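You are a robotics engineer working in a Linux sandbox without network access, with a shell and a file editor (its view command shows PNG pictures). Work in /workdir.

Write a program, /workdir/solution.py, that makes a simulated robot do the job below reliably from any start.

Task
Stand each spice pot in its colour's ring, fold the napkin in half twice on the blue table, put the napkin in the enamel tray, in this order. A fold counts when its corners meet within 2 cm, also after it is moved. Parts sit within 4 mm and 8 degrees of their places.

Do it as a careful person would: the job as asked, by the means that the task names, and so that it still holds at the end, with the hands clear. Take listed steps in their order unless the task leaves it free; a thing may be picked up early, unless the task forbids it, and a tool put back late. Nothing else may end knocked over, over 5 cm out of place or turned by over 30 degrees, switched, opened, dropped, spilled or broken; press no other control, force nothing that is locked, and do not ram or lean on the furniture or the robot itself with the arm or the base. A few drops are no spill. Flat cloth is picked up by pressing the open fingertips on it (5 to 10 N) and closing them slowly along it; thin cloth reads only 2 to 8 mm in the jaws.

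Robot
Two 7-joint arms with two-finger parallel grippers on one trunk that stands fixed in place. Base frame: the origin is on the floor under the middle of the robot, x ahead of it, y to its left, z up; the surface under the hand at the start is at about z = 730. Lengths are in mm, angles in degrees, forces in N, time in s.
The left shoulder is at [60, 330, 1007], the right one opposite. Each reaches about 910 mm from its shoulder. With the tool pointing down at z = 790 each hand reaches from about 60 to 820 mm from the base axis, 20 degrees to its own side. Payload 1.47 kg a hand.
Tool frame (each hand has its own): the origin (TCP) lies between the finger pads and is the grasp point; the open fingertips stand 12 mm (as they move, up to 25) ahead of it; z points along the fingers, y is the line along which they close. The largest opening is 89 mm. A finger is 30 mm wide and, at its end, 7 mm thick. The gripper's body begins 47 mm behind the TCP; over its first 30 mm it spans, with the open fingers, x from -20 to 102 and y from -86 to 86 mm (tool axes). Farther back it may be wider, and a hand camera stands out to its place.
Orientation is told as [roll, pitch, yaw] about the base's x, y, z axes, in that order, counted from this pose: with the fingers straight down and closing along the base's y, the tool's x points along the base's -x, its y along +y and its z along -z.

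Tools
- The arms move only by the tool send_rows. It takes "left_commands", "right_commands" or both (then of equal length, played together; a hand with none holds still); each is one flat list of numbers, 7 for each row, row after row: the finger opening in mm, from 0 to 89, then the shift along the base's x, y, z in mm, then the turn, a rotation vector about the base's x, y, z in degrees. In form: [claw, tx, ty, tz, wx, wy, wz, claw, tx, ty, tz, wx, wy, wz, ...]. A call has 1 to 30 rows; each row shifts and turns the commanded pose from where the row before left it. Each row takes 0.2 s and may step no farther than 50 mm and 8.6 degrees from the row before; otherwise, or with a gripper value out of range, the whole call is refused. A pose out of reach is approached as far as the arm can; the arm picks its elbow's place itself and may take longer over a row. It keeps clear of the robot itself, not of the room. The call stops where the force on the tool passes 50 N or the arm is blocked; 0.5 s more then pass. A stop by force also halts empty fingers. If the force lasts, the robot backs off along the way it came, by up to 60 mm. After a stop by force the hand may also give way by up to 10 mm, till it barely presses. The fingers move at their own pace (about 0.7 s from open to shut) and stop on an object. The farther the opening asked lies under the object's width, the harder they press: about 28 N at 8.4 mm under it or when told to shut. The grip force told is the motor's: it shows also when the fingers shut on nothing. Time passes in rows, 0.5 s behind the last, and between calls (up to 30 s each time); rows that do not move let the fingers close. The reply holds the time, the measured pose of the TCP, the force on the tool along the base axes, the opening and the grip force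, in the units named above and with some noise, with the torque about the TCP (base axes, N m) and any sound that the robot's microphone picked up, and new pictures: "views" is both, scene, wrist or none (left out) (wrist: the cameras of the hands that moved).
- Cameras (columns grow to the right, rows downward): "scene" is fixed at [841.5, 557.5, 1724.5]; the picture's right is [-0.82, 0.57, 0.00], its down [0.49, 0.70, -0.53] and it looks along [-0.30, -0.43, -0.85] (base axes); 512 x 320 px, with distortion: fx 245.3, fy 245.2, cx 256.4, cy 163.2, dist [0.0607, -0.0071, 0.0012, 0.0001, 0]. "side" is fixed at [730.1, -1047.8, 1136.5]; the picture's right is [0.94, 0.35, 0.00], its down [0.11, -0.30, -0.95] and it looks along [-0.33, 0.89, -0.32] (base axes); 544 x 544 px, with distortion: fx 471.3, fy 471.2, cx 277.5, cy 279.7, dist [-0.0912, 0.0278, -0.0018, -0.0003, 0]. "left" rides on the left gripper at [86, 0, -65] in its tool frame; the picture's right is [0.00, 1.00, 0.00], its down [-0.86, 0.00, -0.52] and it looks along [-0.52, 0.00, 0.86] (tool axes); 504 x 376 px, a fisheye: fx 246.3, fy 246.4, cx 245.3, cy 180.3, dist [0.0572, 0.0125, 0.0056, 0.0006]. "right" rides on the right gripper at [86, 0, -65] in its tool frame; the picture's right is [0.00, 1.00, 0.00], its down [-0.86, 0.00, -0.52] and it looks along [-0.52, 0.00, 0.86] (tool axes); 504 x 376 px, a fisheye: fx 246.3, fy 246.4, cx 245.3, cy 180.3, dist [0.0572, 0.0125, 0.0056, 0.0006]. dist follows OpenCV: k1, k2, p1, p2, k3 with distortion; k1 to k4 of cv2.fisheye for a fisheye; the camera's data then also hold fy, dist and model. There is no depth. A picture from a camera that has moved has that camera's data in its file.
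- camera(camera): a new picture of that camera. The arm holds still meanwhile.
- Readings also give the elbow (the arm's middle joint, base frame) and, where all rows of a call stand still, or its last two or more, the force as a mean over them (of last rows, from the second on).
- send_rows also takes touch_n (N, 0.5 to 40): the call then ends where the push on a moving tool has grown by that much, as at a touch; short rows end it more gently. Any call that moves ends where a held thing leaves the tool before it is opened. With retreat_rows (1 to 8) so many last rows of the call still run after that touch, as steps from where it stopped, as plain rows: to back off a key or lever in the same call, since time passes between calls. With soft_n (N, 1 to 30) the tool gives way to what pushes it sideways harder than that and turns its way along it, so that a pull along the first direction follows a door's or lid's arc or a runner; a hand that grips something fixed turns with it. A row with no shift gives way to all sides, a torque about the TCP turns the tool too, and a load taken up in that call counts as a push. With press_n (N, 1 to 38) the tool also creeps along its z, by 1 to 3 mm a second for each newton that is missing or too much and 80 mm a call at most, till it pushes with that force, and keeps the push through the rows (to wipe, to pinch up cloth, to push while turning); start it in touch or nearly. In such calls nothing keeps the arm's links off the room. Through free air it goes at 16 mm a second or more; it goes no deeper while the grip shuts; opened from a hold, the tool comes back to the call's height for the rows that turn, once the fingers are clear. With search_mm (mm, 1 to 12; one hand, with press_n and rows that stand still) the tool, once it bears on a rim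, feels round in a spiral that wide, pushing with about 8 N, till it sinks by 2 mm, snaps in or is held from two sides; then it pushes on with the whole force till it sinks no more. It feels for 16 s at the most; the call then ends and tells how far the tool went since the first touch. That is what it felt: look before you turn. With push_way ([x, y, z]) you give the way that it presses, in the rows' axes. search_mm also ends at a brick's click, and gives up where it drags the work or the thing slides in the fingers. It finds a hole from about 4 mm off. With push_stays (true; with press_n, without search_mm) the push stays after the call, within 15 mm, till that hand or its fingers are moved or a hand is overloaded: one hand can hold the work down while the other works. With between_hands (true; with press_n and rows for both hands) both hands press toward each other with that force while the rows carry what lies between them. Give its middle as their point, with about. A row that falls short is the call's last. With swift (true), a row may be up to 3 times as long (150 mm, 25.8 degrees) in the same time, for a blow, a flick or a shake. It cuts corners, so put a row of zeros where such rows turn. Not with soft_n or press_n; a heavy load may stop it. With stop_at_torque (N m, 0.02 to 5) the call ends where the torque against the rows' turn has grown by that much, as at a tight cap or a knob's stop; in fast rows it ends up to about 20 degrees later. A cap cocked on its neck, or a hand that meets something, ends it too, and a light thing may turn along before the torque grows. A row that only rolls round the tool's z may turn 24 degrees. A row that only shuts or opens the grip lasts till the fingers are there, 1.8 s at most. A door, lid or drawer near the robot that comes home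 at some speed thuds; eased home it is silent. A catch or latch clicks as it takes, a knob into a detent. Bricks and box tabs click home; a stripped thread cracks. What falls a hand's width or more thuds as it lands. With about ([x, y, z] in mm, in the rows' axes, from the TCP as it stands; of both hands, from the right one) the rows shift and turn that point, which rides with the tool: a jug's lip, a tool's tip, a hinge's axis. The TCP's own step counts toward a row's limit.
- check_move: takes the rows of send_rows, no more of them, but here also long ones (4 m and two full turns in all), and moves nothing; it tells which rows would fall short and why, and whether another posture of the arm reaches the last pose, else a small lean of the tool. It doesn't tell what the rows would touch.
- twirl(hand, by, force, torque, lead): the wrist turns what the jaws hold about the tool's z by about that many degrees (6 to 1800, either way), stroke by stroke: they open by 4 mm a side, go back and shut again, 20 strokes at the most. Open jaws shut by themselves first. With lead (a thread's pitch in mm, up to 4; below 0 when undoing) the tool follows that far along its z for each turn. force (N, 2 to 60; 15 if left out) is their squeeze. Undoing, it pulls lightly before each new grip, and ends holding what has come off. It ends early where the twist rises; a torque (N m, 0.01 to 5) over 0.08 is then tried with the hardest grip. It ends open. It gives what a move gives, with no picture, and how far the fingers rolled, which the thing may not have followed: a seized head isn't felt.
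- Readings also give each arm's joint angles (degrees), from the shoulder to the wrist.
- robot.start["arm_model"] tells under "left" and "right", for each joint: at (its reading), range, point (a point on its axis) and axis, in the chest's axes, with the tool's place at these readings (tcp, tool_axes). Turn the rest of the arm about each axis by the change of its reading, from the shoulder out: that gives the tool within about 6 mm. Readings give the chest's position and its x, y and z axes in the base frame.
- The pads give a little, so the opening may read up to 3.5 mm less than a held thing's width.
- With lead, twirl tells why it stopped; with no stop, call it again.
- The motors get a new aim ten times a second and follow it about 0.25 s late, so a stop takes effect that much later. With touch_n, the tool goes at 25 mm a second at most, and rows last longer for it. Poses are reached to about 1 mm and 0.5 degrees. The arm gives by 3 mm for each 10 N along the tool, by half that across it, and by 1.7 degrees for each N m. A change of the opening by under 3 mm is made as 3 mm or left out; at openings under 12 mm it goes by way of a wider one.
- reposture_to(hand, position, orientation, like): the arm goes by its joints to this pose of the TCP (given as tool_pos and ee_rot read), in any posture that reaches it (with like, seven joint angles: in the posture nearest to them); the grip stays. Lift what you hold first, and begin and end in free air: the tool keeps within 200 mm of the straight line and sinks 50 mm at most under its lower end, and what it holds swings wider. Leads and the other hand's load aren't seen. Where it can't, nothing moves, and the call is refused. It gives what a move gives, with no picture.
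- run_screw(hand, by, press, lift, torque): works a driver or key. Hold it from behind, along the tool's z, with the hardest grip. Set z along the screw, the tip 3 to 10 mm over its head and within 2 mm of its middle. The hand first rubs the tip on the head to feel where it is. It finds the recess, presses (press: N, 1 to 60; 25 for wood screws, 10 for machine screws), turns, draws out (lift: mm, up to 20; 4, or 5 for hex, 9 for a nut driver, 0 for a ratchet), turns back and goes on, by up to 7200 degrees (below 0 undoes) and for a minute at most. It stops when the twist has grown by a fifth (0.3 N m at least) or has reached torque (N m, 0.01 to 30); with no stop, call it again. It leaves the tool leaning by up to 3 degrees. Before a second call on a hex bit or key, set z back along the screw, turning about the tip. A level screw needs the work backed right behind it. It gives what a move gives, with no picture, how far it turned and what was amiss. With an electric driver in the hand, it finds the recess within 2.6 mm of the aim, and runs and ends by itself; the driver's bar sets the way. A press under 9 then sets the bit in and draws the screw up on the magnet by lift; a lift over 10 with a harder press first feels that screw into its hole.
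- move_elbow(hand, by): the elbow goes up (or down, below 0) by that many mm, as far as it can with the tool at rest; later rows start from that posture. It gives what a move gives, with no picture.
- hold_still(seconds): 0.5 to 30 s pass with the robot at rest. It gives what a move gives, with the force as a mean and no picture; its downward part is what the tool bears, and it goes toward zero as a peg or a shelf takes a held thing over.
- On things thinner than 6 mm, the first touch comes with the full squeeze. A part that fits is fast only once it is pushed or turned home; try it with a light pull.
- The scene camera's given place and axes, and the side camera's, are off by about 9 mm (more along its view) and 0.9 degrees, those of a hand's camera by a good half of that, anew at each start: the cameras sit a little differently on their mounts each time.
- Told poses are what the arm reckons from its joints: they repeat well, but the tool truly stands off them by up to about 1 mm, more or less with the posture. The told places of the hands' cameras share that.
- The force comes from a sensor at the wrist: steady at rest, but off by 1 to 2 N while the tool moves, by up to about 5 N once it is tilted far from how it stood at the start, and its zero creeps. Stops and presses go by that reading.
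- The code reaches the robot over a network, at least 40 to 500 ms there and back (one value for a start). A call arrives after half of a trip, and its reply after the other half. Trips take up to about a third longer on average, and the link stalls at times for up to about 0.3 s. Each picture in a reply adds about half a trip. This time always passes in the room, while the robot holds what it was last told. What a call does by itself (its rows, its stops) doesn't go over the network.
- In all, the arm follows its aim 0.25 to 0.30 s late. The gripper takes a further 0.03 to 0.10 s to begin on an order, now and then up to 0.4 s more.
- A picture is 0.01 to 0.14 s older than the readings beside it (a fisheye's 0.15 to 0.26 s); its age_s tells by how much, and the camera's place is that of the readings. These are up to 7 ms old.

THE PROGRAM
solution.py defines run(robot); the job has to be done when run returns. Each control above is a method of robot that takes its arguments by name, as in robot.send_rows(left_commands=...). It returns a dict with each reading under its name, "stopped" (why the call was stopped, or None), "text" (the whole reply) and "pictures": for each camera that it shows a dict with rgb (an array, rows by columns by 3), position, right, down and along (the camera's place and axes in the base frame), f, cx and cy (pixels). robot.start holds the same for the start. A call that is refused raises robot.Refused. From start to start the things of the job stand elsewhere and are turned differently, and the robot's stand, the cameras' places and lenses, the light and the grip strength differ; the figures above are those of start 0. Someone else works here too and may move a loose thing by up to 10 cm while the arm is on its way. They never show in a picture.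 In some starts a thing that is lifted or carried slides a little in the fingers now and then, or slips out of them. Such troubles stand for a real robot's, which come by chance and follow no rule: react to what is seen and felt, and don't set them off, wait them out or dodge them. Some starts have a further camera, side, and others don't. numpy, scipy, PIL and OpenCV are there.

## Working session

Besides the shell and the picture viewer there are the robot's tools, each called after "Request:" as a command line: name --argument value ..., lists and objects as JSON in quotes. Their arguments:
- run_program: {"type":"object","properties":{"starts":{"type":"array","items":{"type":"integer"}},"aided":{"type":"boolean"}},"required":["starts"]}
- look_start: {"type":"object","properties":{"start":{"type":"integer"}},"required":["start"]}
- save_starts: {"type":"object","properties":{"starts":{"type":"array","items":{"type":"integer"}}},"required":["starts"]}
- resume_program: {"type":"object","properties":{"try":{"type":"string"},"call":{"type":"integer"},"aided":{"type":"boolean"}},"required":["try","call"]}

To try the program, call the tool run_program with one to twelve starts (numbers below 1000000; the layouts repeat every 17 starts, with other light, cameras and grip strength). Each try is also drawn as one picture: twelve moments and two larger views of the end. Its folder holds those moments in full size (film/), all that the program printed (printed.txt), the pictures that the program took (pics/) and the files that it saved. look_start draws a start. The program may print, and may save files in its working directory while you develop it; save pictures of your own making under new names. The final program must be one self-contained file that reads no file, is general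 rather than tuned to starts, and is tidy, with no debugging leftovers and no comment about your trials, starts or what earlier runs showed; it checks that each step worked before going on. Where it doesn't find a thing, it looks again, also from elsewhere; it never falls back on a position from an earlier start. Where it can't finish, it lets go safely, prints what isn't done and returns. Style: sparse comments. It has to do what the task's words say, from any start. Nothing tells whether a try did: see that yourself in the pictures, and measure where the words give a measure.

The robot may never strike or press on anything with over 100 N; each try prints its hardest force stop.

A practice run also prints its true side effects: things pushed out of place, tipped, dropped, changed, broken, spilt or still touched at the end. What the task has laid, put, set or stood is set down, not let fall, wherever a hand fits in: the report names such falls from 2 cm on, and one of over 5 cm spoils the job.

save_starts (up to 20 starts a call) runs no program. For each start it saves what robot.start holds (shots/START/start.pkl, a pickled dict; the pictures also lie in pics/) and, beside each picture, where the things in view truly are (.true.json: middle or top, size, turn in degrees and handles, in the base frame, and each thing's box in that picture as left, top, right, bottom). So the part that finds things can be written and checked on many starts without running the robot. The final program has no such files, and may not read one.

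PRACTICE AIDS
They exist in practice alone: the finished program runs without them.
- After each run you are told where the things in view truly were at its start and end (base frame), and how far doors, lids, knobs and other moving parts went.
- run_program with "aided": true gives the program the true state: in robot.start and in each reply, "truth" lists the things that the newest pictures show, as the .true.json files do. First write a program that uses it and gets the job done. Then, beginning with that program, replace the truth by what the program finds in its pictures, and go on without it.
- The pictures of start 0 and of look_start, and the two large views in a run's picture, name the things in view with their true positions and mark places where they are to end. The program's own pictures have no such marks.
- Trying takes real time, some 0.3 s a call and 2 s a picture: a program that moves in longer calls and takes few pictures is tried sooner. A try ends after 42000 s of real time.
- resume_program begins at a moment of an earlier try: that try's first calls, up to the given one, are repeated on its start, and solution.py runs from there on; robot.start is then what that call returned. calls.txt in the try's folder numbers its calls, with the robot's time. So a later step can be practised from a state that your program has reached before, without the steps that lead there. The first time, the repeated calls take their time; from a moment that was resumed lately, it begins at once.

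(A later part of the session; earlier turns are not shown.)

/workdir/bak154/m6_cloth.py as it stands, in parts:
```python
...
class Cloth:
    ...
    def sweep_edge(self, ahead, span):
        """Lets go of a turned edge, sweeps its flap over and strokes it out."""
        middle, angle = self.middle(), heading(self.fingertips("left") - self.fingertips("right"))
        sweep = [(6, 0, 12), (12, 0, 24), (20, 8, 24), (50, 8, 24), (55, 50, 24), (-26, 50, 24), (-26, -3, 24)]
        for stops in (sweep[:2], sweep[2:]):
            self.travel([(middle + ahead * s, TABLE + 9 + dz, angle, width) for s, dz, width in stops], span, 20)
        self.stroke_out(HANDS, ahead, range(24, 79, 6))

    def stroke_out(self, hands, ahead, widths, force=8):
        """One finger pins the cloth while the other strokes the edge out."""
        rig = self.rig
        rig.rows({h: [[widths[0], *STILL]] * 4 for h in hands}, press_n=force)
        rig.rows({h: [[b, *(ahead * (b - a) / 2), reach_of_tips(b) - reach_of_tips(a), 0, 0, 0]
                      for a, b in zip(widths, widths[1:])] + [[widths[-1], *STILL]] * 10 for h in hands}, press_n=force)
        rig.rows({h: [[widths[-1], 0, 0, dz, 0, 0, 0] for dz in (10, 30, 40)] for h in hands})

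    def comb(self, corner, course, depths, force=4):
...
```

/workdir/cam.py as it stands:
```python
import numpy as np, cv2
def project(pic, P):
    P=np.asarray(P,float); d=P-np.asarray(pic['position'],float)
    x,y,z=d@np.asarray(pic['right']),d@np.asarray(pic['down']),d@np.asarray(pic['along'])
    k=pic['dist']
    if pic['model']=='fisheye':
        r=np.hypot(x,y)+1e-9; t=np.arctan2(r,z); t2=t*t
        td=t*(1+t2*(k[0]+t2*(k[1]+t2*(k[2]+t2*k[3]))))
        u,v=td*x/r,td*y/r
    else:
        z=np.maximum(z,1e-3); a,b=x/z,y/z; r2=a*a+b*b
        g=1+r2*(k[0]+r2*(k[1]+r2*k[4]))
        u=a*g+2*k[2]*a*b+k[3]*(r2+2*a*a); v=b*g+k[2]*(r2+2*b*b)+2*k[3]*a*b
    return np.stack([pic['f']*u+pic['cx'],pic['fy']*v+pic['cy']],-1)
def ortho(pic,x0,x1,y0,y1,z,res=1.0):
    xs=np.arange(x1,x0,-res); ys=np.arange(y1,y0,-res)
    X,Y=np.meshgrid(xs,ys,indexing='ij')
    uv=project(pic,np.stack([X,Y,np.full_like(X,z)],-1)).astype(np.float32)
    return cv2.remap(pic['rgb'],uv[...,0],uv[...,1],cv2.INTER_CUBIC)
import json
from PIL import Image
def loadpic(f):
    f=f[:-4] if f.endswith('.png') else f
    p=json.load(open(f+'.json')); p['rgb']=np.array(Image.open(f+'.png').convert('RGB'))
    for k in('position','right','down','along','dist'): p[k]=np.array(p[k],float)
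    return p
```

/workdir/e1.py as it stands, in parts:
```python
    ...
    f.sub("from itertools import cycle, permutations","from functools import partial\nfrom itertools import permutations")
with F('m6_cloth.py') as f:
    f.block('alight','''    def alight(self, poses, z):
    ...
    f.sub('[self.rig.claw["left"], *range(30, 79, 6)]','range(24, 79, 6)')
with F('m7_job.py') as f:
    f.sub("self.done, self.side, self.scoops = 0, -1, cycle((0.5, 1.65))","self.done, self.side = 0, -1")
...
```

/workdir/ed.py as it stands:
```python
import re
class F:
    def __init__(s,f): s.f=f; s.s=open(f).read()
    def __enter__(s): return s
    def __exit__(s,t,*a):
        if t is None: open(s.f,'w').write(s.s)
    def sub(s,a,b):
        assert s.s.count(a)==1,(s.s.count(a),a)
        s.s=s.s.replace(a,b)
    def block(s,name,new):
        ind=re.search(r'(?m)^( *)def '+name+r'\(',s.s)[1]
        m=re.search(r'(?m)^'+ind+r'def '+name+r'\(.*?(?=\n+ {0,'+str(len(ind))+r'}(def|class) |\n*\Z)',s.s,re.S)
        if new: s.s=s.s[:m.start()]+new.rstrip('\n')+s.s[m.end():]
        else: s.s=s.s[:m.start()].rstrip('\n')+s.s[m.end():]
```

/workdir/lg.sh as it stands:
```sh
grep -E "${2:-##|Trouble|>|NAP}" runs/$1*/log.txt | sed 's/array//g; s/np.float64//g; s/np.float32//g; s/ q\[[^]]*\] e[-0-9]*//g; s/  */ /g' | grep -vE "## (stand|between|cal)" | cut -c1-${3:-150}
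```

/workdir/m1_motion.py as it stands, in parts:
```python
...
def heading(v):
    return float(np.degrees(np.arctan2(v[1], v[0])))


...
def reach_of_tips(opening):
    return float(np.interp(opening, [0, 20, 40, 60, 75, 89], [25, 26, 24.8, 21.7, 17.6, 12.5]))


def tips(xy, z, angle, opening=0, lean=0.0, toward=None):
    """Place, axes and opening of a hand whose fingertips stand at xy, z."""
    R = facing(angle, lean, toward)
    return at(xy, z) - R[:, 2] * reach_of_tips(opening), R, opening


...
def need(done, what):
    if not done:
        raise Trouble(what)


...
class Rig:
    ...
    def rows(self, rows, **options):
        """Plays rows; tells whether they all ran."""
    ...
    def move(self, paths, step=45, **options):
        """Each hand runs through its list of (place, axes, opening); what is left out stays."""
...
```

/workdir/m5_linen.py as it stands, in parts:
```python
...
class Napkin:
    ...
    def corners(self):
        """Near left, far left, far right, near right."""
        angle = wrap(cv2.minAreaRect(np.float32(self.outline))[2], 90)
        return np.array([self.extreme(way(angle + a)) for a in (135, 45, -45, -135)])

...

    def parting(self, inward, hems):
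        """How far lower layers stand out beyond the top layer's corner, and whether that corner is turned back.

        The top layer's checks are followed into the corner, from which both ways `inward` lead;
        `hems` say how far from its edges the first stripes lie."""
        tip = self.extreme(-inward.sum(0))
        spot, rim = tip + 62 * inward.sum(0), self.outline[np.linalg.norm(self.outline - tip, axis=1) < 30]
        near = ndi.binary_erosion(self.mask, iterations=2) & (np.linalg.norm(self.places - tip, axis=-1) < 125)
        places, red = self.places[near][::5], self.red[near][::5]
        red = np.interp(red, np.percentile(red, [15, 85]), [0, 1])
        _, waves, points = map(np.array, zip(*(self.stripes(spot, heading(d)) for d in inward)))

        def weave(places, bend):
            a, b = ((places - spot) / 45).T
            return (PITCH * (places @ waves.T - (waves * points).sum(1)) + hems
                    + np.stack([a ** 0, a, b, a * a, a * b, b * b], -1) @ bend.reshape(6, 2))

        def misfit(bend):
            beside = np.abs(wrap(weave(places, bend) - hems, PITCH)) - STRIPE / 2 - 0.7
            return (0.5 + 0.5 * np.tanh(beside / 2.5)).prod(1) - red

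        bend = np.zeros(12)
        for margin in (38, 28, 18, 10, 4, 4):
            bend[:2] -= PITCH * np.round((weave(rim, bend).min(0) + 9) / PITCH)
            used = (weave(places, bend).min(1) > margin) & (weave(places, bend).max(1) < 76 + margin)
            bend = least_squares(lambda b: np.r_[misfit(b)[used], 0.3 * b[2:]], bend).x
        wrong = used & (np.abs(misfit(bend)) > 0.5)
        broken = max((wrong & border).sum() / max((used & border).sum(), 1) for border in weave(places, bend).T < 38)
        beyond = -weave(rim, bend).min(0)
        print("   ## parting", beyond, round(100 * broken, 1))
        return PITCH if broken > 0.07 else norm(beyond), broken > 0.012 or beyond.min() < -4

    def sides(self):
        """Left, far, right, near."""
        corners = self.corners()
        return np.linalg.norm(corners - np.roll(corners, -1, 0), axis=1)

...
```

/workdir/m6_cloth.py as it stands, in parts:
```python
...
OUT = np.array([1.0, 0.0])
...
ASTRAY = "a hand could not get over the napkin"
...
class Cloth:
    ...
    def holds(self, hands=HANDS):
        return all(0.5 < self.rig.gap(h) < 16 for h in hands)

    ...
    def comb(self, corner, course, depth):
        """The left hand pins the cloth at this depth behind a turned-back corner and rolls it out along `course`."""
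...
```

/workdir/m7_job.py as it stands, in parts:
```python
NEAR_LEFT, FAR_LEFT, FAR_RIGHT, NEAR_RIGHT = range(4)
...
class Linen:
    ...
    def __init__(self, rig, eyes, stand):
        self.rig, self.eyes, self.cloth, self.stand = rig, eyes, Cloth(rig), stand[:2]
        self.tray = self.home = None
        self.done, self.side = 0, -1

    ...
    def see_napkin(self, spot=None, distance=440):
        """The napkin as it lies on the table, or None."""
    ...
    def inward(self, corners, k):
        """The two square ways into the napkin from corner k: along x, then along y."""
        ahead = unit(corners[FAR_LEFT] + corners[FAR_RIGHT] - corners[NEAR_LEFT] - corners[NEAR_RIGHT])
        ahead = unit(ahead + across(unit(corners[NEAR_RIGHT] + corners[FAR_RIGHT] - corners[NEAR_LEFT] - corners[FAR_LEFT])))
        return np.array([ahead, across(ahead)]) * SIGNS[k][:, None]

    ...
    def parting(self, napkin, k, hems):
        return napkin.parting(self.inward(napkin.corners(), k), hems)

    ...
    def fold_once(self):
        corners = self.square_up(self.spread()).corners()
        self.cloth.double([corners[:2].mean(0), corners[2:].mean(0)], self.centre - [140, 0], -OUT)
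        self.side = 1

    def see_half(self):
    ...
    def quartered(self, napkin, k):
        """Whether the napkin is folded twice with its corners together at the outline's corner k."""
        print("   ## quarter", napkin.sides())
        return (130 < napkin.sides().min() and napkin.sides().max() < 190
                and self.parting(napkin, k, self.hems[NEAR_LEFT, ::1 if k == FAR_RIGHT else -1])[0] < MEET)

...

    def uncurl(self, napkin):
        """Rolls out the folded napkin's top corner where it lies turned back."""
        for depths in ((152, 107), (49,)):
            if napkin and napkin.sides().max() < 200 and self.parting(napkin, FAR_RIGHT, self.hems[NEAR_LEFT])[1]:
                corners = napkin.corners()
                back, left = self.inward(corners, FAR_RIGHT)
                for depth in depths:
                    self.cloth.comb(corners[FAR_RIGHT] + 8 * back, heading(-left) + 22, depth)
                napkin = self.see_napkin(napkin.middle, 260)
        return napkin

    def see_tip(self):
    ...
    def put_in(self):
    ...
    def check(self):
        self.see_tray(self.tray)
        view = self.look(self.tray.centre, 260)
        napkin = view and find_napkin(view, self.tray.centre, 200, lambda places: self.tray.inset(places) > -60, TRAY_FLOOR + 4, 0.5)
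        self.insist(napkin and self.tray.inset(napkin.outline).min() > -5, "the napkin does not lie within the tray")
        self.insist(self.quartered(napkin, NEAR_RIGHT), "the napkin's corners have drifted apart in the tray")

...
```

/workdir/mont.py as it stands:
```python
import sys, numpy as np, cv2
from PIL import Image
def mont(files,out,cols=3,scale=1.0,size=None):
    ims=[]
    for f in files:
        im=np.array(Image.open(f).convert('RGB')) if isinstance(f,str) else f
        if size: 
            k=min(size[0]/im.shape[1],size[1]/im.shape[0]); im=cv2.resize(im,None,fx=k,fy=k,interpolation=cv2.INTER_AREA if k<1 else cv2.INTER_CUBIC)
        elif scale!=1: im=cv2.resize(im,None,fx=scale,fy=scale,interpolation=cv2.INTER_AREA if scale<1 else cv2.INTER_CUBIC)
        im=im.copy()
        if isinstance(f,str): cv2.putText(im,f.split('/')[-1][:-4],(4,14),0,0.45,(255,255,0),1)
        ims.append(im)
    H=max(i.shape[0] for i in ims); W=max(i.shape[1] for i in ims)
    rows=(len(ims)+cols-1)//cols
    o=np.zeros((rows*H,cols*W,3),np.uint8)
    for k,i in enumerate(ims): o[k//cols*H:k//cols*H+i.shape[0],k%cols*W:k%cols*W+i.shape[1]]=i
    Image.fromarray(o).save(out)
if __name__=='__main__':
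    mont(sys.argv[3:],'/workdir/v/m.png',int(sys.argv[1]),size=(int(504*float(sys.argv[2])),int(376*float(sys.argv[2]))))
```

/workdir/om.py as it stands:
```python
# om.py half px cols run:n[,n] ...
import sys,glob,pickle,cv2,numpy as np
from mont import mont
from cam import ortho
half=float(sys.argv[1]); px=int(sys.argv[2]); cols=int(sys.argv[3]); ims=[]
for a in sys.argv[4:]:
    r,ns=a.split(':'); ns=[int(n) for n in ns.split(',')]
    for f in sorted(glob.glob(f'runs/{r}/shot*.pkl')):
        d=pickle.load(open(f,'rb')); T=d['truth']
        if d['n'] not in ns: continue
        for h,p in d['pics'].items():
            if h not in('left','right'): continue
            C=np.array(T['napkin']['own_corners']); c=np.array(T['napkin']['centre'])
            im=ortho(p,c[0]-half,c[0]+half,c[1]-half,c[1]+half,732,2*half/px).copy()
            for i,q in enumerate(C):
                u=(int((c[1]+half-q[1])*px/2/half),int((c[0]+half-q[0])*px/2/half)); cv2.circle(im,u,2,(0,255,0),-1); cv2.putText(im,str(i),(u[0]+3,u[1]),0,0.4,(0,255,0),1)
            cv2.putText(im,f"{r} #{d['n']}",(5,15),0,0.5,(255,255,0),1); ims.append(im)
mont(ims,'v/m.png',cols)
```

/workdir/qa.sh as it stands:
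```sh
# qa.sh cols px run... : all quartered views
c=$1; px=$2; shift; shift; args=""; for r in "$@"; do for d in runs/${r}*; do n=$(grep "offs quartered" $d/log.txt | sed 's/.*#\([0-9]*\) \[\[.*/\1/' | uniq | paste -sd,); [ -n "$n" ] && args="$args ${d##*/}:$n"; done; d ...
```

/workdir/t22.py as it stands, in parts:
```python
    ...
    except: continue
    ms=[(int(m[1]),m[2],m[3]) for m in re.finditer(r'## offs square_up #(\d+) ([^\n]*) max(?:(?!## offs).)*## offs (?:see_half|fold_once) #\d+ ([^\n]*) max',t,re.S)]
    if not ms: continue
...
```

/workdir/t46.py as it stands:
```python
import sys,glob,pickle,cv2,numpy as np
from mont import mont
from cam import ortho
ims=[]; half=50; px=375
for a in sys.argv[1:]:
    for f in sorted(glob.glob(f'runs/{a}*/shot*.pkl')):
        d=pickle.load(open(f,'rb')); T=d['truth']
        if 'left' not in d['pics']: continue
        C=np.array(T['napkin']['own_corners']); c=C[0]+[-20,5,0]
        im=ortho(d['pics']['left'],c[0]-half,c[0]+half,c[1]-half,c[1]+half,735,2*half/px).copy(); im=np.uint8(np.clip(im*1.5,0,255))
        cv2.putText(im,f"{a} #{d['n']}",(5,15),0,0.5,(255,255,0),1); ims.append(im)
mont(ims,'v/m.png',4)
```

```bash
cd /workdir; for r in 156; do ./lg.sh $r "offs|NAP|variant|parting|Error|ok|Troub|>|press_n" 190; done; python3 t46.py 156
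```

```text
 ## variant {'run': '146_start2012', 'rubs': [(2, 14), (5, 14)]}
 NAP #3 [[394, -23, 740], [454, -105, 732], [454, -120, 732], [451, -113, 731]] 0.26 765.0 d [101, 15, 7, 106, 114, 8]
 ## parting [-7.1 16.3] 8.4
 ## offs quartered #3 [[-57, 90, 9], [3, 8, 1], [3, -7, 1]] max 114
6 send press_n=6 11s t543 |l [369 2 760] y-148 F[-1 1 6] gap13.6 g0 T[110 10 30]
7 send press_n=6 41s t548 |l [387 -27 749] y-148 F[-1 1 6] gap80.8 g3 T[310 160 40]
11 send press_n=6 10s t554 |l [393 -38 759] y-148 F[-1 1 8] gap14.4 g0 T[100 70 20]
12 send press_n=6 40s t559 |l [411 -66 749] y-148 F[-1 1 6] gap80.8 g1 T[140 120 10]
 NAP #18 [[458, -103, 739], [463, -113, 731], [459, -128, 732], [457, -122, 731]] 0.27 756.0 d [13, 15, 6, 20, 25, 10]
 ## parting [ 0.1 -5.9] 5.3
 ## offs quartered #18 [[1, 19, 8], [6, 9, 0], [2, -6, 1]] max 26
23 send press_n=14 17s t574 |l [423 -9 762] y-81 F[-5 14 7] gap0.0 g22 T[-1450 -370 -250]
24 send press_n=2 47s t580 |r [ 445 -131 763] y100 F[0 1 1] gap0.0 g22 T[-70 90 -30]
 NAP #30 [[451, -108, 737], [463, -115, 732], [459, -133, 732], [457, -126, 731]] 0.26 753.0 d [14, 18, 7, 19, 26, 12]
 ## parting [ 3.7 -5.9] 2.1
 ## offs quartered #30 [[-6, 18, 6], [6, 11, 1], [2, -7, 1]] max 27
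35 send press_n=14 15s t598 |l [422 -13 762] y-81 F[-4 15 7] gap0.0 g23 T[-1450 -310 -230]
36 send press_n=5 49s t604 |r [ 445 -134 761] y99 F[0 4 5] gap0.0 g22 T[ 40 100 -50]
 NAP #42 [[452, -114, 738], [461, -122, 731], [455, -138, 732], [454, -131, 731]] 0.26 752.0 d [13, 17, 7, 18, 24, 11]
 ## parting [ 0.9 -6.3] 1.0
 ## offs quartered #42 [[-2, 17, 7], [7, 9, 0], [1, -7, 1]] max 25
```

View /workdir/v/m.png

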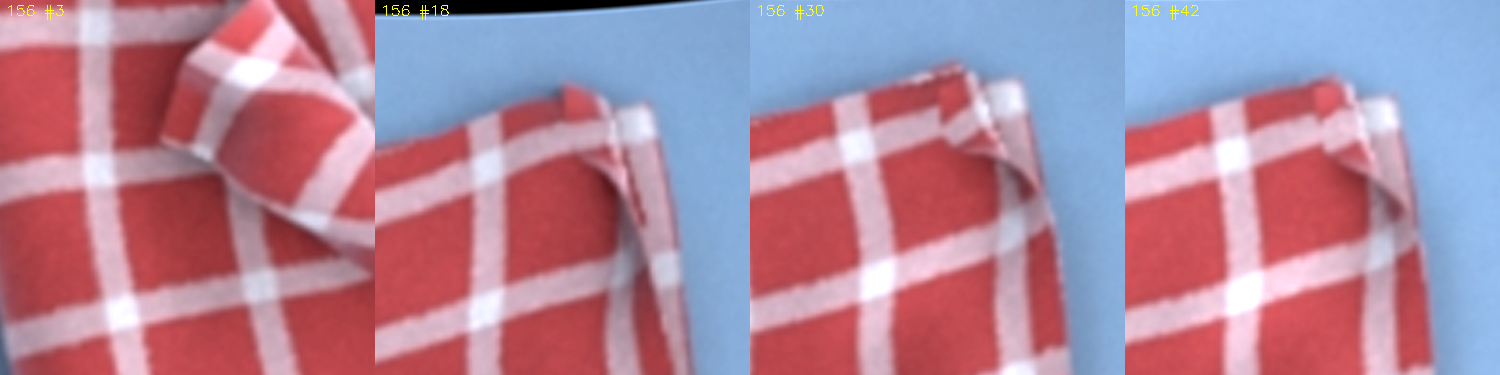

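```bash
cd /workdir && python3 fin.py; ls runs | awk -F_ '$1>=116{print $1}' | uniq -c | awk '$1>1' | paste -sd' '; for d in runs/13[0-9]* runs/14[0-8]*; do [ -f $d/log.txt ] && grep -E "offs (see_half|quartered)" $d/log.txt | head -3 | sed 's/ *## offs//' | paste -sd' ' | sed "s|^|${d##*/}|"; done | grep quart | cut -c1-230
```

```text
u = outward across fold 2, v = outward across fold 1: c0-c1, c2-c3, top-bottom
2000 [ 0.  6. -2.  4.  2. -4.  9.]
2001 [ 9. -7. -2. -0.  2.  3. 11.]
2002 [ 3. -8. -2.  7.  3. -4. 13.]
2003 [ 13. -15.   3.   7.   3.  -2.  20.]
2004 [  3.  -5.  -8.   0.  -7. -10.  15.]
2005 [ 5. -9. -3.  7.  2. -1. 11.]
2007 [ 0. -3. -2.  6. -2.  2.  7.]
2008 [  5.  -6.  -2.  12. -13.  -1.  18.]
2009 [10. -9.  0.  3.  2. -0. 13.]
2010 [10. -6. -2.  5.  3.  0. 12.]
2011 [  7. -10.  -1.   3.  20.  21.  32.]
mean [ 5.9 -6.2 -2.1  4.9 -0.5 -1.8 13. ]
sd   [4.2 5.1 2.6 3.3 5.1 3.5 3.7]
     12 116      12 128      12 129      12 140      12 146
139_start751 see_half #17 [[7, -15, -3], [4, -7, 3]] max 334  quartered #42 [[11, -7, 1], [10, -2, 1], [1, -8, 0]] max 13  quartered #72 [[-2, -1, 3], [-2, 4, 1], [-8, 1, 0]] max 8
140_start1020 see_half #290 [[1, -12, 0], [-2, -1, 1]] max 341  quartered #316 [[6, -2, 1], [-5, -3, 1], [-1, -4, 0]] max 11  quartered #346 [[2, -3, 3], [-2, 6, 1], [-4, 3, 0]] max 10
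140_start1022 see_half #310 [[3, -13, 1], [4, -4, 2]] max 345  quartered #333 [[11, -3, 3], [7, -6, 2], [5, -4, 1]] max 12  quartered #363 [[6, -10, 2], [-3, -3, 3], [-3, -1, 1]] max 13
140_start1024 see_half #309 [[5, -14, 1], [4, -3, 0]] max 344  quartered #333 [[7, 4, 6], [3, 1, 2], [4, -4, 0]] max 10  quartered #363 [[7, -15, 6], [1, -4, 1], [-5, -2, 1]] max 18
140_start1025 see_half #399 [[4, -17, 1], [6, -13, 2]] max 352  quartered #428 [[-13, -18, 2], [-4, -9, 4], [1, -14, 3]] max 22  quartered #458 [[-17, 2, 5], [-14, 3, 3], [-14, -3, 4]] max 18
140_start1026 see_half #275 [[5, -18, -1], [4, -7, 0]] max 349  quartered #304 [[8, 0, 1], [11, 2, 1], [4, -7, 1]] max 11  quartered #334 [[3, -10, 1], [1, -11, 0], [-11, -1, 1]] max 17
140_start1027 see_half #353 [[6, -12, -1], [1, -3, 0]] max 344  quartered #376 [[12, 1, 2], [5, -4, 1], [1, -4, 1]] max 12  quartered #406 [[7, -7, 2], [0, 0, 2], [-3, 1, 0]] max 13
140_start1028 see_half #398 [[10, -17, 2], [6, -8, 1]] max 346  quartered #421 [[17, -9, 3], [22, -10, 1], [5, -8, 1]] max 24  quartered #451 [[10, -20, 4], [1, -16, 1], [-7, -3, 1]] max 24
140_start1029 see_half #770 [[5, -17, 1], [2, -9, 0]] max 351  quartered #800 [[3, -5, 4], [4, -10, 1], [5, -9, 0]] max 11  quartered #830 [[-7, 4, 3], [-12, 7, 3], [-11, 2, 0]] max 14
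140_start1030 see_half #303 [[3, -17, 1], [1, -9, 2]] max 349  quartered #328 [[8, -11, 2], [-7, -13, 2], [1, -10, 1]] max 15  quartered #358 [[-1, -6, 1], [-12, 9, 1], [-8, 0, 0]] max 19
140_start2009 see_half #712 [[10, -16, 0], [-3, -11, 0]] max 347  quartered #737 [[4, -3, 11], [5, -7, 1], [-2, -10, 0]] max 14  see_half #850 [[-11, 16, -3], [-13, 15, 0]] max 352
141_start1031 quartered #20 [[2, -1, 2], [0, -2, 2], [3, -4, 0]] max 5
143_start1031 quartered #20 [[-28, 82, 4], [0, -7, 1], [3, -5, 0]] max 93
144_start1031 quartered #24 [[16, -4, 3], [4, -7, 2], [3, -5, 1]] max 17
145_start1031 quartered #28 [[4, -3, 8], [-1, -5, 1], [2, -4, 1]] max 9
147_start1031 quartered #22 [[12, -2, 1], [4, -7, 2], [3, -6, 1]] max 12  quartered #24 [[12, -2, 1], [4, -7, 2], [3, -6, 1]] max 12  quartered #34 [[13, -5, 1], [4, -8, 2], [3, -6, 1]] max 14
148_start1031 quartered #19 [[11, 5, 1], [8, 4, 1], [3, -4, 0]] max 12
```

```bash
cd /workdir && cat > body.py <<'E'
def see():
    nap=L.see_napkin(np.array(S.T['napkin']['centre'][:2]),260); L.quartered(nap,2); C=nap.corners(); L.tip=C[0]; return C[2],L.inward(C,2)
for depth,z,back,ang in v['do']:
    c,iw=see(); course=heading(-iw[1])+ang; c=c+8*iw[0]
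    P=lambda d,z:tips(c-d*way(course),TABLE+z,course+90)
    g.go('left',*P(depth,50)); g.go('left',*P(depth,2),touch_n=4)
    g.move({'left':[P(depth+back,2),P(depth+back,z),P(back-12,z),P(back-12,50)]},step=10)
see()
if v.get('tray'): L.edge=205; L.put_in(); L.check()
E
echo "[dict(run='146_start2012',do=[(145,7,55,25),(120,6,55,15)]),dict(run='146_start2012',do=[(145,5,60,20),(145,5,60,20)],tray=1)]" > vs.txt; echo 0 > q.txt
```

```text
(no output)
```

Request:
resume_program --try "146_start2012" --call 306 --aided true

```text
start 2012: the program ran to its end; ended at 570 s after 19 calls; force stops 0; side effects: none; picture: runs/157_start2012/film.png
truly, at the start (base frame, mm): spice stand middle [494.0, -321.0, 743.0], turned 5.0 degrees; salt pot middle [272.0, -456.0, 758.0], turned -80.0 degrees; pepper pot middle [495.0, -532.0, 758.0], turned 64.0 degrees; chilli pot middle [408.0, -513.0, 758.0], turned 58.0 degrees; turmeric pot middle [505.0, -459.0, 758.0], turned 19.0 degrees; coriander pot middle [735.0, -555.0, 758.0], turned 35.0 degrees; cumin pot middle [642.0, -549.0, 758.0], turned -63.0 degrees; ginger pot middle [464.0, -597.0, 758.0], turned 33.0 degrees; cloves pot middle [565.0, -655.0, 758.0], turned 108.0 degrees; napkin middle [565.0, 315.0, 749.0], its own corners [[544.0, 436.0, 735.0], [416.0, 271.0, 735.0], [561.0, 183.0, 735.0], [699.0, 355.0, 735.0]], 39% lying open; blue table top [640.0, -55.0, 730.0], turned -90.0 degrees; linen tray top [566.0, 313.0, 734.0], turned -121.0 degrees; enamel tray middle [566.0, 313.0, 742.0], turned -121.0 degrees; yellow t-shirt middle [730.0, -47.0, 763.0], its own corners (two of the hem, then the upper outer ends) [[677.0, -126.0, 732.0], [657.0, 49.0, 735.0], [725.0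, 20.0, 731.0], [733.0, -69.0, 731.0]], the middle of its top edge [747.0, 17.0, 732.0], 18% lying open
truly, at the end (base frame, mm): spice stand middle [494.0, -321.0, 743.0], turned 5.0 degrees; salt pot middle [548.0, -317.0, 770.0], turned -134.0 degrees; pepper pot middle [524.0, -276.0, 770.0], turned 55.0 degrees; chilli pot middle [477.0, -271.0, 770.0], turned 103.0 degrees; turmeric pot middle [444.0, -304.0, 770.0], turned 105.0 degrees; coriander pot middle [447.0, -350.0, 770.0], turned -5.0 degrees; cumin pot middle [486.0, -375.0, 770.0], turned -51.0 degrees; ginger pot middle [531.0, -361.0, 770.0], turned 110.0 degrees; cloves pot middle [494.0, -321.0, 770.0], turned 172.0 degrees; napkin middle [382.0, -25.0, 734.0], its own corners [[466.0, -78.0, 738.0], [473.0, -86.0, 732.0], [467.0, -98.0, 732.0], [466.0, -91.0, 731.0]], 27% lying open; blue table top [640.0, -55.0, 730.0], turned -90.0 degrees; linen tray top [344.0, 385.0, 734.0], turned 180.0 degrees; yellow t-shirt middle [730.0, -47.0, 763.0], its own corners (two of the hem, then the upper outer ends) [[677.0, -126.0, 732.0], [657.0, 50.0, 735.0], [725.0, 20.0, 731.0], [733.0, -69.0, 731.0]], the middle of its top edge [747.0, 17.0, 732.0], 18% lying open; enamel tray middle [344.0, 385.0, 742.0], turned 180.0 degrees
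```

Request:
resume_program --try "146_start2012" --call 306 --aided true

```text
start 2012: the program ran to its end; ended at 634 s after 49 calls; force stops 0; side effects: none; picture: runs/158_start2012/film.png
truly, at the start (base frame, mm): spice stand middle [494.0, -321.0, 743.0], turned 5.0 degrees; salt pot middle [272.0, -456.0, 758.0], turned -80.0 degrees; pepper pot middle [495.0, -532.0, 758.0], turned 64.0 degrees; chilli pot middle [408.0, -513.0, 758.0], turned 58.0 degrees; turmeric pot middle [505.0, -459.0, 758.0], turned 19.0 degrees; coriander pot middle [735.0, -555.0, 758.0], turned 35.0 degrees; cumin pot middle [642.0, -549.0, 758.0], turned -63.0 degrees; ginger pot middle [464.0, -597.0, 758.0], turned 33.0 degrees; cloves pot middle [565.0, -655.0, 758.0], turned 108.0 degrees; napkin middle [565.0, 315.0, 749.0], its own corners [[544.0, 436.0, 735.0], [416.0, 271.0, 735.0], [561.0, 183.0, 735.0], [699.0, 355.0, 735.0]], 39% lying open; blue table top [640.0, -55.0, 730.0], turned -90.0 degrees; linen tray top [566.0, 313.0, 734.0], turned -121.0 degrees; enamel tray middle [566.0, 313.0, 742.0], turned -121.0 degrees; yellow t-shirt middle [730.0, -47.0, 763.0], its own corners (two of the hem, then the upper outer ends) [[677.0, -126.0, 732.0], [657.0, 49.0, 735.0], [725.0, 20.0, 731.0], [733.0, -69.0, 731.0]], the middle of its top edge [747.0, 17.0, 732.0], 18% lying open
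truly, at the end (base frame, mm): spice stand middle [494.0, -321.0, 743.0], turned 5.0 degrees; salt pot middle [548.0, -317.0, 770.0], turned -134.0 degrees; pepper pot middle [524.0, -276.0, 770.0], turned 55.0 degrees; chilli pot middle [477.0, -271.0, 770.0], turned 103.0 degrees; turmeric pot middle [444.0, -304.0, 770.0], turned 105.0 degrees; coriander pot middle [447.0, -350.0, 770.0], turned -5.0 degrees; cumin pot middle [486.0, -375.0, 770.0], turned -51.0 degrees; ginger pot middle [531.0, -361.0, 770.0], turned 110.0 degrees; cloves pot middle [494.0, -321.0, 770.0], turned 172.0 degrees; napkin middle [432.0, 320.0, 741.0], its own corners [[386.0, 235.0, 742.0], [382.0, 225.0, 736.0], [369.0, 227.0, 735.0], [375.0, 227.0, 735.0]], 23% lying open; blue table top [640.0, -55.0, 730.0], turned -90.0 degrees; linen tray top [428.0, 313.0, 734.0], turned -169.0 degrees; enamel tray middle [428.0, 313.0, 742.0], turned -169.0 degrees
```

```bash
cd /workdir; for r in 157 158; do ./lg.sh $r "offs|NAP|variant|parting|Error|>" 190; done; ./qa.sh 4 375 158 157
```

```text
 ## variant {'run': '146_start2012', 'do': [(145, 7, 55, 25), (120, 6, 55, 15)]}
 NAP #3 [[394, -23, 740], [454, -105, 732], [454, -120, 732], [451, -113, 731]] 0.26 765.0 d [101, 15, 7, 106, 114, 8]
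 ## parting [-7.3 15.8] 9.6
 ## offs quartered #3 [[-57, 90, 9], [3, 8, 1], [3, -7, 1]] max 114
 NAP #11 [[451, -91, 738], [457, -103, 732], [451, -115, 732], [449, -108, 731]] 0.26 754.0 d [14, 13, 7, 18, 24, 9]
 ## parting [-1. -7.7] 4.3
 ## offs quartered #11 [[2, 17, 7], [8, 5, 1], [2, -7, 1]] max 25
 NAP #19 [[466, -78, 738], [473, -86, 732], [467, -98, 732], [466, -91, 731]] 0.27 754.0 d [12, 13, 7, 14, 20, 8]
 ## parting [ 1.3 -10.1] 2.5
 ## offs quartered #19 [[0, 13, 7], [7, 5, 1], [1, -7, 1]] max 21
 ## variant {'run': '146_start2012', 'do': [(145, 5, 60, 20), (145, 5, 60, 20)], 'tray': 1}
 NAP #3 [[394, -23, 740], [454, -105, 732], [454, -120, 732], [451, -113, 731]] 0.26 765.0 d [101, 15, 7, 106, 114, 8]
 ## parting [-7.3 15.8] 9.6
 ## offs quartered #3 [[-57, 90, 9], [3, 8, 1], [3, -7, 1]] max 114
 NAP #11 [[445, -79, 739], [456, -78, 732], [452, -94, 732], [450, -87, 731]] 0.25 758.0 d [13, 16, 7, 12, 17, 10]
 ## parting [ 3.9 25.6] 0.0
 ## offs quartered #11 [[-5, 8, 8], [6, 9, 1], [2, -7, 1]] max 18
 NAP #19 [[426, -86, 738], [437, -83, 732], [428, -95, 731], [428, -88, 731]] 0.25 756.0 d [12, 15, 7, 7, 11, 10]
 ## parting [ 3.9 27. ] 0.0
 ## offs quartered #19 [[-2, 2, 7], [9, 5, 1], [0, -7, 0]] max 15
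 ## parting [-11.9 3.3] 3.8
 ## offs quartered #49 [[11, 8, 7], [7, -2, 1], [-6, 0, 0]] max 20
```

View /workdir/v/m.png

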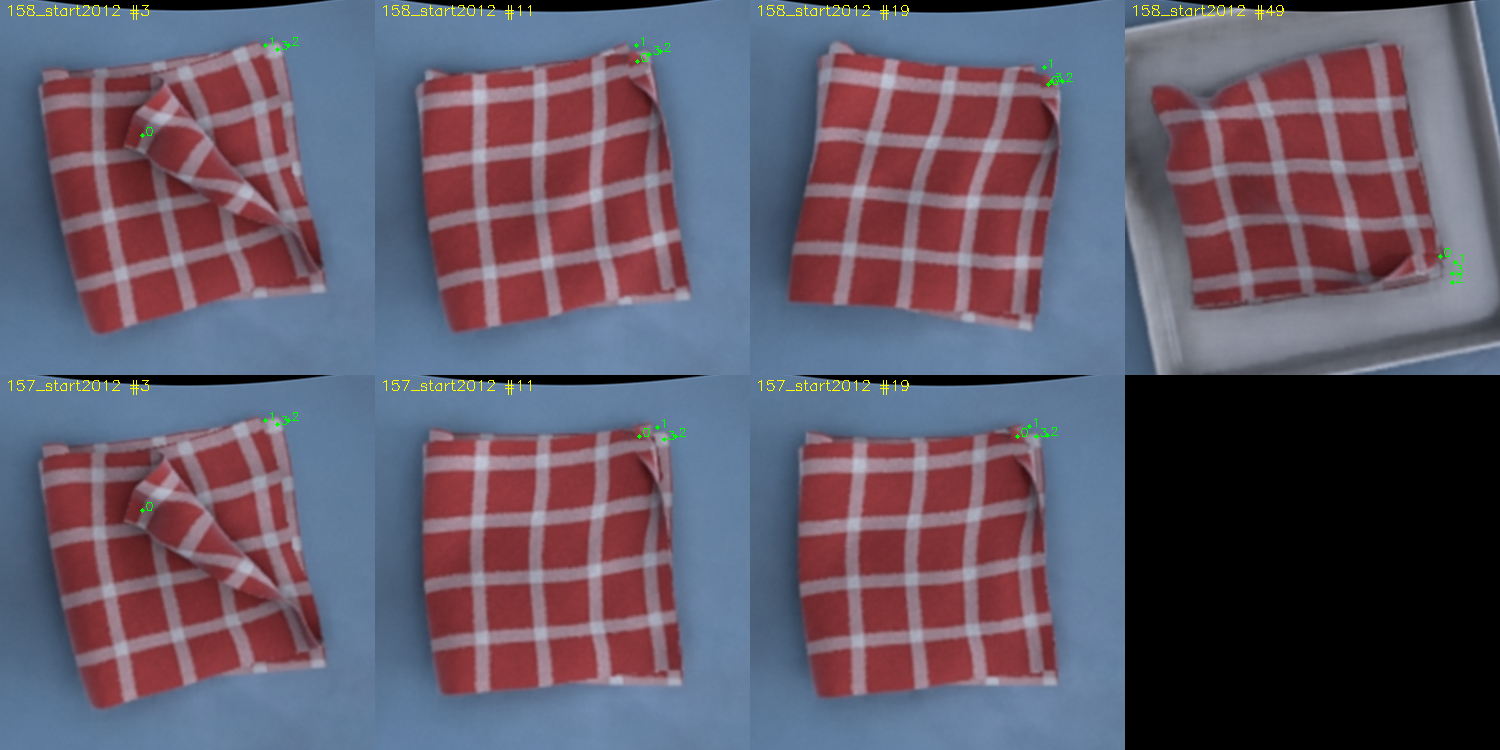

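```bash
cd /workdir && cp bak154/m6_cloth.py . && python3 - <<'E'
from ed import *
with F('m6_cloth.py') as f:
    f.sub('''        self.stroke_out(HANDS, ahead, range(24, 79, 6))

    def stroke_out(self, hands, ahead, widths, force=8):
        """One finger pins the cloth while the other strokes the edge out."""
        rig = self.rig
        rig.rows({h: [[widths[0], *STILL]] * 4 for h in hands}, press_n=force)
        rig.rows({h: [[b, *(ahead * (b - a) / 2), reach_of_tips(b) - reach_of_tips(a), 0, 0, 0]
                      for a, b in zip(widths, widths[1:])] + [[widths[-1], *STILL]] * 10 for h in hands}, press_n=force)
        rig.rows({h: [[widths[-1], 0, 0, dz, 0, 0, 0] for dz in (10, 30, 40)] for h in hands})
''','''        self.stroke_out(ahead, range(24, 79, 6))

    def stroke_out(self, ahead, widths):
        """One finger pins the cloth while the other strokes the edge out."""
        rig = self.rig
        rig.rows({h: [[widths[0], *STILL]] * 4 for h in HANDS}, press_n=8)
        rig.rows({h: [[b, *(ahead * (b - a) / 2), reach_of_tips(b) - reach_of_tips(a), 0, 0, 0]
                      for a, b in zip(widths, widths[1:])] + [[widths[-1], *STILL]] * 10 for h in HANDS}, press_n=8)
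        rig.rows({h: [[widths[-1], 0, 0, dz, 0, 0, 0] for dz in (10, 30, 40)] for h in HANDS})
''')
    f.block('comb','''    def comb(self, corner, course):
        """The left fingertips draw the folded napkin back a little, then brush its top layer toward the corner."""
        poses = [tips(corner - depth * way(course), TABLE + z, course + 90)
                 for depth, z in ((145, 50), (145, 2), (205, 2), (205, 5), (48, 5), (48, 50))]
        need(self.rig.go("left", *poses[0]), ASTRAY)
        self.rig.go("left", *poses[1], touch_n=4)
        self.rig.move({"left": poses[2:]}, step=10)
''')
with F('m5_linen.py') as f:
    f.sub("def parting(self, inward, hems):","def parting(self, inward, hems, likely):")
    f.sub("(weave(rim, bend).min(0) + 9)","(weave(rim, bend).min(0) + likely)")
    f.sub("and whether that corner is turned back.","and whether that corner needs combing.")
    f.sub("`hems` say how far from its edges the first stripes lie.","`hems` say how far from its edges the first stripes lie, `likely` which of the repeating answers holds.")
    f.sub("broken > 0.012 or beyond.min() < -4","broken > 0.012 or not -4 < beyond[1] < 13")
with F('m7_job.py') as f:
    f.sub("return napkin.parting(self.inward(napkin.corners(), k), hems)","return napkin.parting(self.inward(napkin.corners(), k), hems, 0 if self.combed else 11)")
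    f.sub("self.done, self.side = 0, -1","self.done, self.side, self.combed = 0, -1, False")
    f.sub('''-OUT)
        self.side = 1''','''-OUT)
        self.side, self.combed = 1, False''')
    f.block('uncurl','''    def uncurl(self, napkin):
        """Combs the folded napkin's top corner out while it lies short or turned back."""
        for _ in range(3):
            if not napkin or napkin.sides().max() > 200 or not self.parting(napkin, FAR_RIGHT, self.hems[NEAR_LEFT])[1]:
                break
            corners = napkin.corners()
            back, left = self.inward(corners, FAR_RIGHT)
            self.cloth.comb(corners[FAR_RIGHT] + 8 * back, heading(-left) + 22)
            napkin, self.combed = self.see_napkin(napkin.middle, 260), True
        return napkin
''')
E
cat > body.py <<'E'
nap=L.uncurl(L.see_napkin(np.array(S.T['napkin']['centre'][:2]),260)); print('   ## ok',L.quartered(nap,2))
L.tip=nap.corners()[NEAR_LEFT]; L.edge=205; L.put_in(); L.check()
E
echo "[dict(run='146_start2012')]" > vs.txt; echo 0 > q.txt
```

```text
(no output)
```

Request:
resume_program --try "146_start2012" --call 306 --aided true

```text
start 2012: the program ran to its end; ended at 634 s after 53 calls; force stops 0; side effects: none; picture: runs/159_start2012/film.png
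truly, at the start (base frame, mm): spice stand middle [494.0, -321.0, 743.0], turned 5.0 degrees; salt pot middle [272.0, -456.0, 758.0], turned -80.0 degrees; pepper pot middle [495.0, -532.0, 758.0], turned 64.0 degrees; chilli pot middle [408.0, -513.0, 758.0], turned 58.0 degrees; turmeric pot middle [505.0, -459.0, 758.0], turned 19.0 degrees; coriander pot middle [735.0, -555.0, 758.0], turned 35.0 degrees; cumin pot middle [642.0, -549.0, 758.0], turned -63.0 degrees; ginger pot middle [464.0, -597.0, 758.0], turned 33.0 degrees; cloves pot middle [565.0, -655.0, 758.0], turned 108.0 degrees; napkin middle [565.0, 315.0, 749.0], its own corners [[544.0, 436.0, 735.0], [416.0, 271.0, 735.0], [561.0, 183.0, 735.0], [699.0, 355.0, 735.0]], 39% lying open; blue table top [640.0, -55.0, 730.0], turned -90.0 degrees; linen tray top [566.0, 313.0, 734.0], turned -121.0 degrees; enamel tray middle [566.0, 313.0, 742.0], turned -121.0 degrees; yellow t-shirt middle [730.0, -47.0, 763.0], its own corners (two of the hem, then the upper outer ends) [[677.0, -126.0, 732.0], [657.0, 49.0, 735.0], [725.0, 20.0, 731.0], [733.0, -69.0, 731.0]], the middle of its top edge [747.0, 17.0, 732.0], 18% lying open
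truly, at the end (base frame, mm): spice stand middle [494.0, -321.0, 743.0], turned 5.0 degrees; salt pot middle [548.0, -317.0, 770.0], turned -134.0 degrees; pepper pot middle [524.0, -276.0, 770.0], turned 55.0 degrees; chilli pot middle [477.0, -271.0, 770.0], turned 103.0 degrees; turmeric pot middle [444.0, -304.0, 770.0], turned 105.0 degrees; coriander pot middle [447.0, -350.0, 770.0], turned -5.0 degrees; cumin pot middle [486.0, -375.0, 770.0], turned -51.0 degrees; ginger pot middle [531.0, -361.0, 770.0], turned 110.0 degrees; cloves pot middle [494.0, -321.0, 770.0], turned 172.0 degrees; napkin middle [435.0, 252.0, 745.0], its own corners [[355.0, 145.0, 739.0], [409.0, 148.0, 735.0], [386.0, 193.0, 735.0], [398.0, 186.0, 735.0]], 25% lying open; blue table top [640.0, -55.0, 730.0], turned -90.0 degrees; linen tray top [425.0, 247.0, 734.0], turned -169.0 degrees; enamel tray middle [425.0, 247.0, 742.0], turned -169.0 degrees
```

```bash
cd /workdir; for r in 159; do ./lg.sh $r "offs|NAP|variant|parting|Error|ok|Troub|napkin|>" 190; done; ./qa.sh 4 375 159
```

```text
 ## variant {'run': '146_start2012'}
 ## napkin ((0.25), np.True_, [[255, 6], [434, 40], [454, -121], [286, -154]])
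 NAP #3 [[394, -23, 740], [454, -105, 732], [454, -120, 732], [451, -113, 731]] 0.26 765.0 d [101, 15, 7, 106, 114, 8]
 ## parting [-7.1 16.3] 8.4
 ## napkin ((0.25), np.True_, [[265, 42], [442, 54], [447, -107], [277, -124]])
 NAP #11 [[444, -84, 737], [452, -92, 732], [447, -106, 732], [446, -100, 731]] 0.26 756.0 d [12, 14, 6, 17, 22, 10]
 ## parting [ 0.3 -8.6] 2.6
 ## napkin ((0.27), np.True_, [[273, 17], [445, 52], [502, -129], [295, -101]])
 NAP #23 [[493, -110, 735], [479, -47, 731], [452, -68, 731], [450, -61, 730]] 0.28 760.0 d [64, 34, 7, 65, 58, 32]
 ## offs quartered #23 [[43, -49, 5], [29, 14, 1], [2, -7, 1]] max 65
 ## ok False
 ## parting [-16.3 -1. ] 10.0
 ## offs quartered #53 [[-43, -41, 4], [11, -38, 0], [-12, 7, 0]] max 60
 ## Error Traceback (most recent call last):
 File "<string>", line 2, in <module>
spy.Trouble: the napkin's corners have drifted apart in the tray
```

View /workdir/v/m.png

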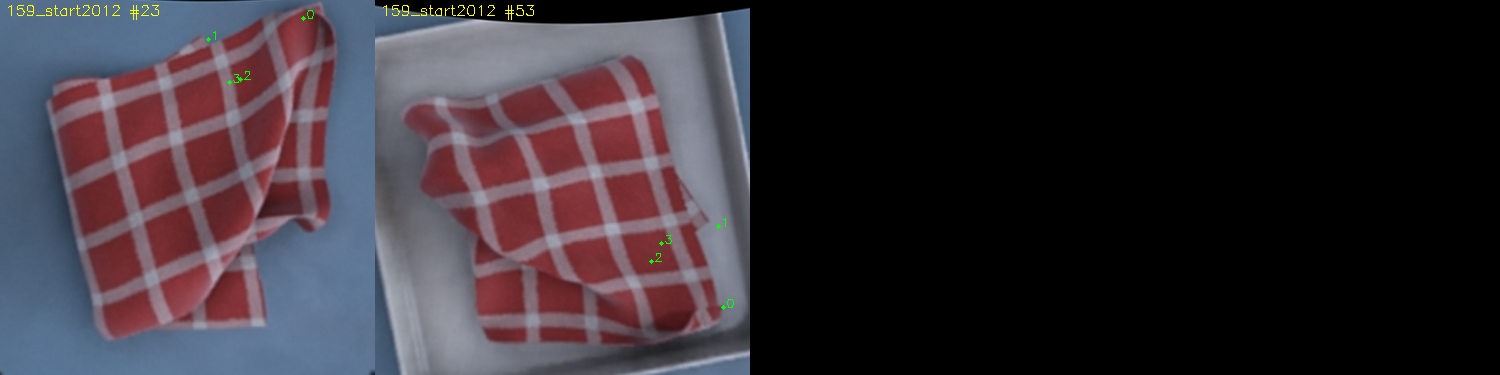

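```bash
cd /workdir && ./lg.sh 159 . 150 | head -36; python3 om.py 170 375 4 159_start2012:11,19,21,23
```

```text
 ## variant {'run': '146_start2012'}
1 camera {'camera': 'scene'}
2 repo 1s t536 |l [293 -53 905] y-180 F[0 0 0] gap88.1 g0
3 camera {'camera': 'left'}
 ## napkin ((0.25), np.True_, [[255, 6], [434, 40], [454, -121], [286, -154]])
 NAP #3 [[394, -23, 740], [454, -105, 732], [454, -120, 732], [451, -113, 731]] 0.26 765.0 d [101, 15, 7, 106, 114, 8]
 ## parting [-7.1 16.3] 8.4
4 send 3s t539 |l [370 1 805] y-148 F[0 0 0] gap0.0 g23 T[30 0 10]
5 send touch_n=4 8s t542 |l [370 1 757] y-148 F[0 0 1] gap0.0 g23 T[20 40 10]
6 send 30s t548 |l [420 -81 806] y-148 F[0 0 0] gap0.0 g23 T[60 50 20]
7 send 1s t549 |l [420 -81 879] y-148 F[0 0 0] gap0.0 g23 T[30 10 10]
8 send 2s t551 |l [420 -81 879] y-148 F[0 0 0] gap87.6 g0 T[30 30 10]
9 send 1s t552 |l [420 -81 890] y-148 F[0 0 0] gap87.6 g0 T[10 60 10]
10 repo 2s t553 |l [290 -53 905] y180 F[0 0 0] gap87.6 g0
11 camera {'camera': 'left'}
 ## napkin ((0.25), np.True_, [[265, 42], [442, 54], [447, -107], [277, -124]])
 NAP #11 [[444, -84, 737], [452, -92, 732], [447, -106, 732], [446, -100, 731]] 0.26 756.0 d [12, 14, 6, 17, 22, 10]
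 ## parting [ 0.3 -8.6] 2.6
12 send 2s t555 |l [377 22 804] y-154 F[0 0 0] gap0.0 g20 T[30 20 10]
13 send touch_n=4 6s t558 |l [375 23 758] y-154 F[0 0 1] gap0.0 g20 T[40 30 10]
14 send 31s t564 |l [418 -63 805] y-154 F[0 0 0] gap0.0 g20 T[40 70 0]
15 send 5s t565 |l [418 -63 880] y-154 F[0 0 0] gap0.0 g20 T[40 50 0]
16 send 6s t567 |l [418 -63 881] y-154 F[0 0 0] gap87.6 g0 T[20 80 10]
17 send 1s t568 |l [418 -64 889] y-154 F[0 0 0] gap87.6 g0 T[20 70 10]
18 repo 1s t569 |l [291 -31 905] y180 F[0 0 0] gap87.6 g0
19 camera {'camera': 'left'}
20 repo 1s t570 |l [315 -43 905] y180 F[0 0 0] gap87.6 g0
21 camera {'camera': 'left'}
22 repo 1s t572 |l [321 -46 905] y-180 F[0 0 0] gap87.6 g0
23 camera {'camera': 'left'}
 ## napkin ((0.27), np.True_, [[273, 17], [445, 52], [502, -129], [295, -101]])
 NAP #23 [[493, -110, 735], [479, -47, 731], [452, -68, 731], [450, -61, 730]] 0.28 760.0 d [64, 34, 7, 65, 58, 32]
 ## quarter [175.8 190.1 208.8 119.6]
 ## offs quartered #23 [[43, -49, 5], [29, 14, 1], [2, -7, 1]] max 65
 ## ok False
24 repo 4s t576 |l [461 385 904] y90 F[0 0 0] gap87.6 g0
```

View /workdir/v/m.png

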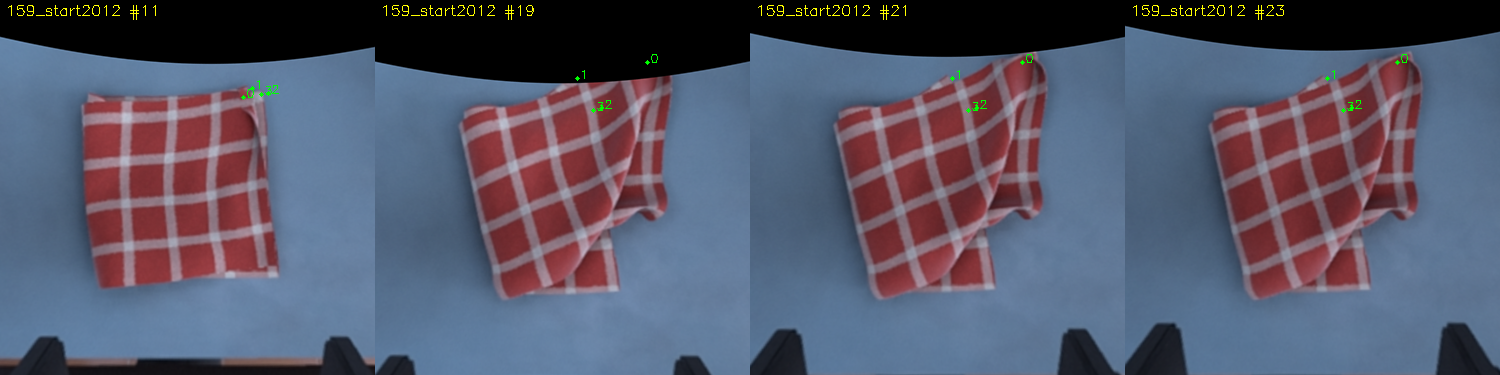

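```bash
cd /workdir && python3 - <<'E'
from ed import *
with F('m6_cloth.py') as f:
    f.sub('''TABLE + z, course + 90)
                 for depth, z in ((145, 50), (145, 2), (205, 2), (205, 5), (48, 5), (48, 50))]''','''TABLE + z, course + 90, 16)
                 for depth, z in ((150, 50), (150, 2), (210, 2), (210, 5), (54, 5), (62, 9), (70, 50))]''')
E
cat > body.py <<'E'
nap=L.uncurl(L.see_napkin(np.array(S.T['napkin']['centre'][:2]),260)); print('   ## ok',L.quartered(nap,2))
E
```

```text
(no output)
```

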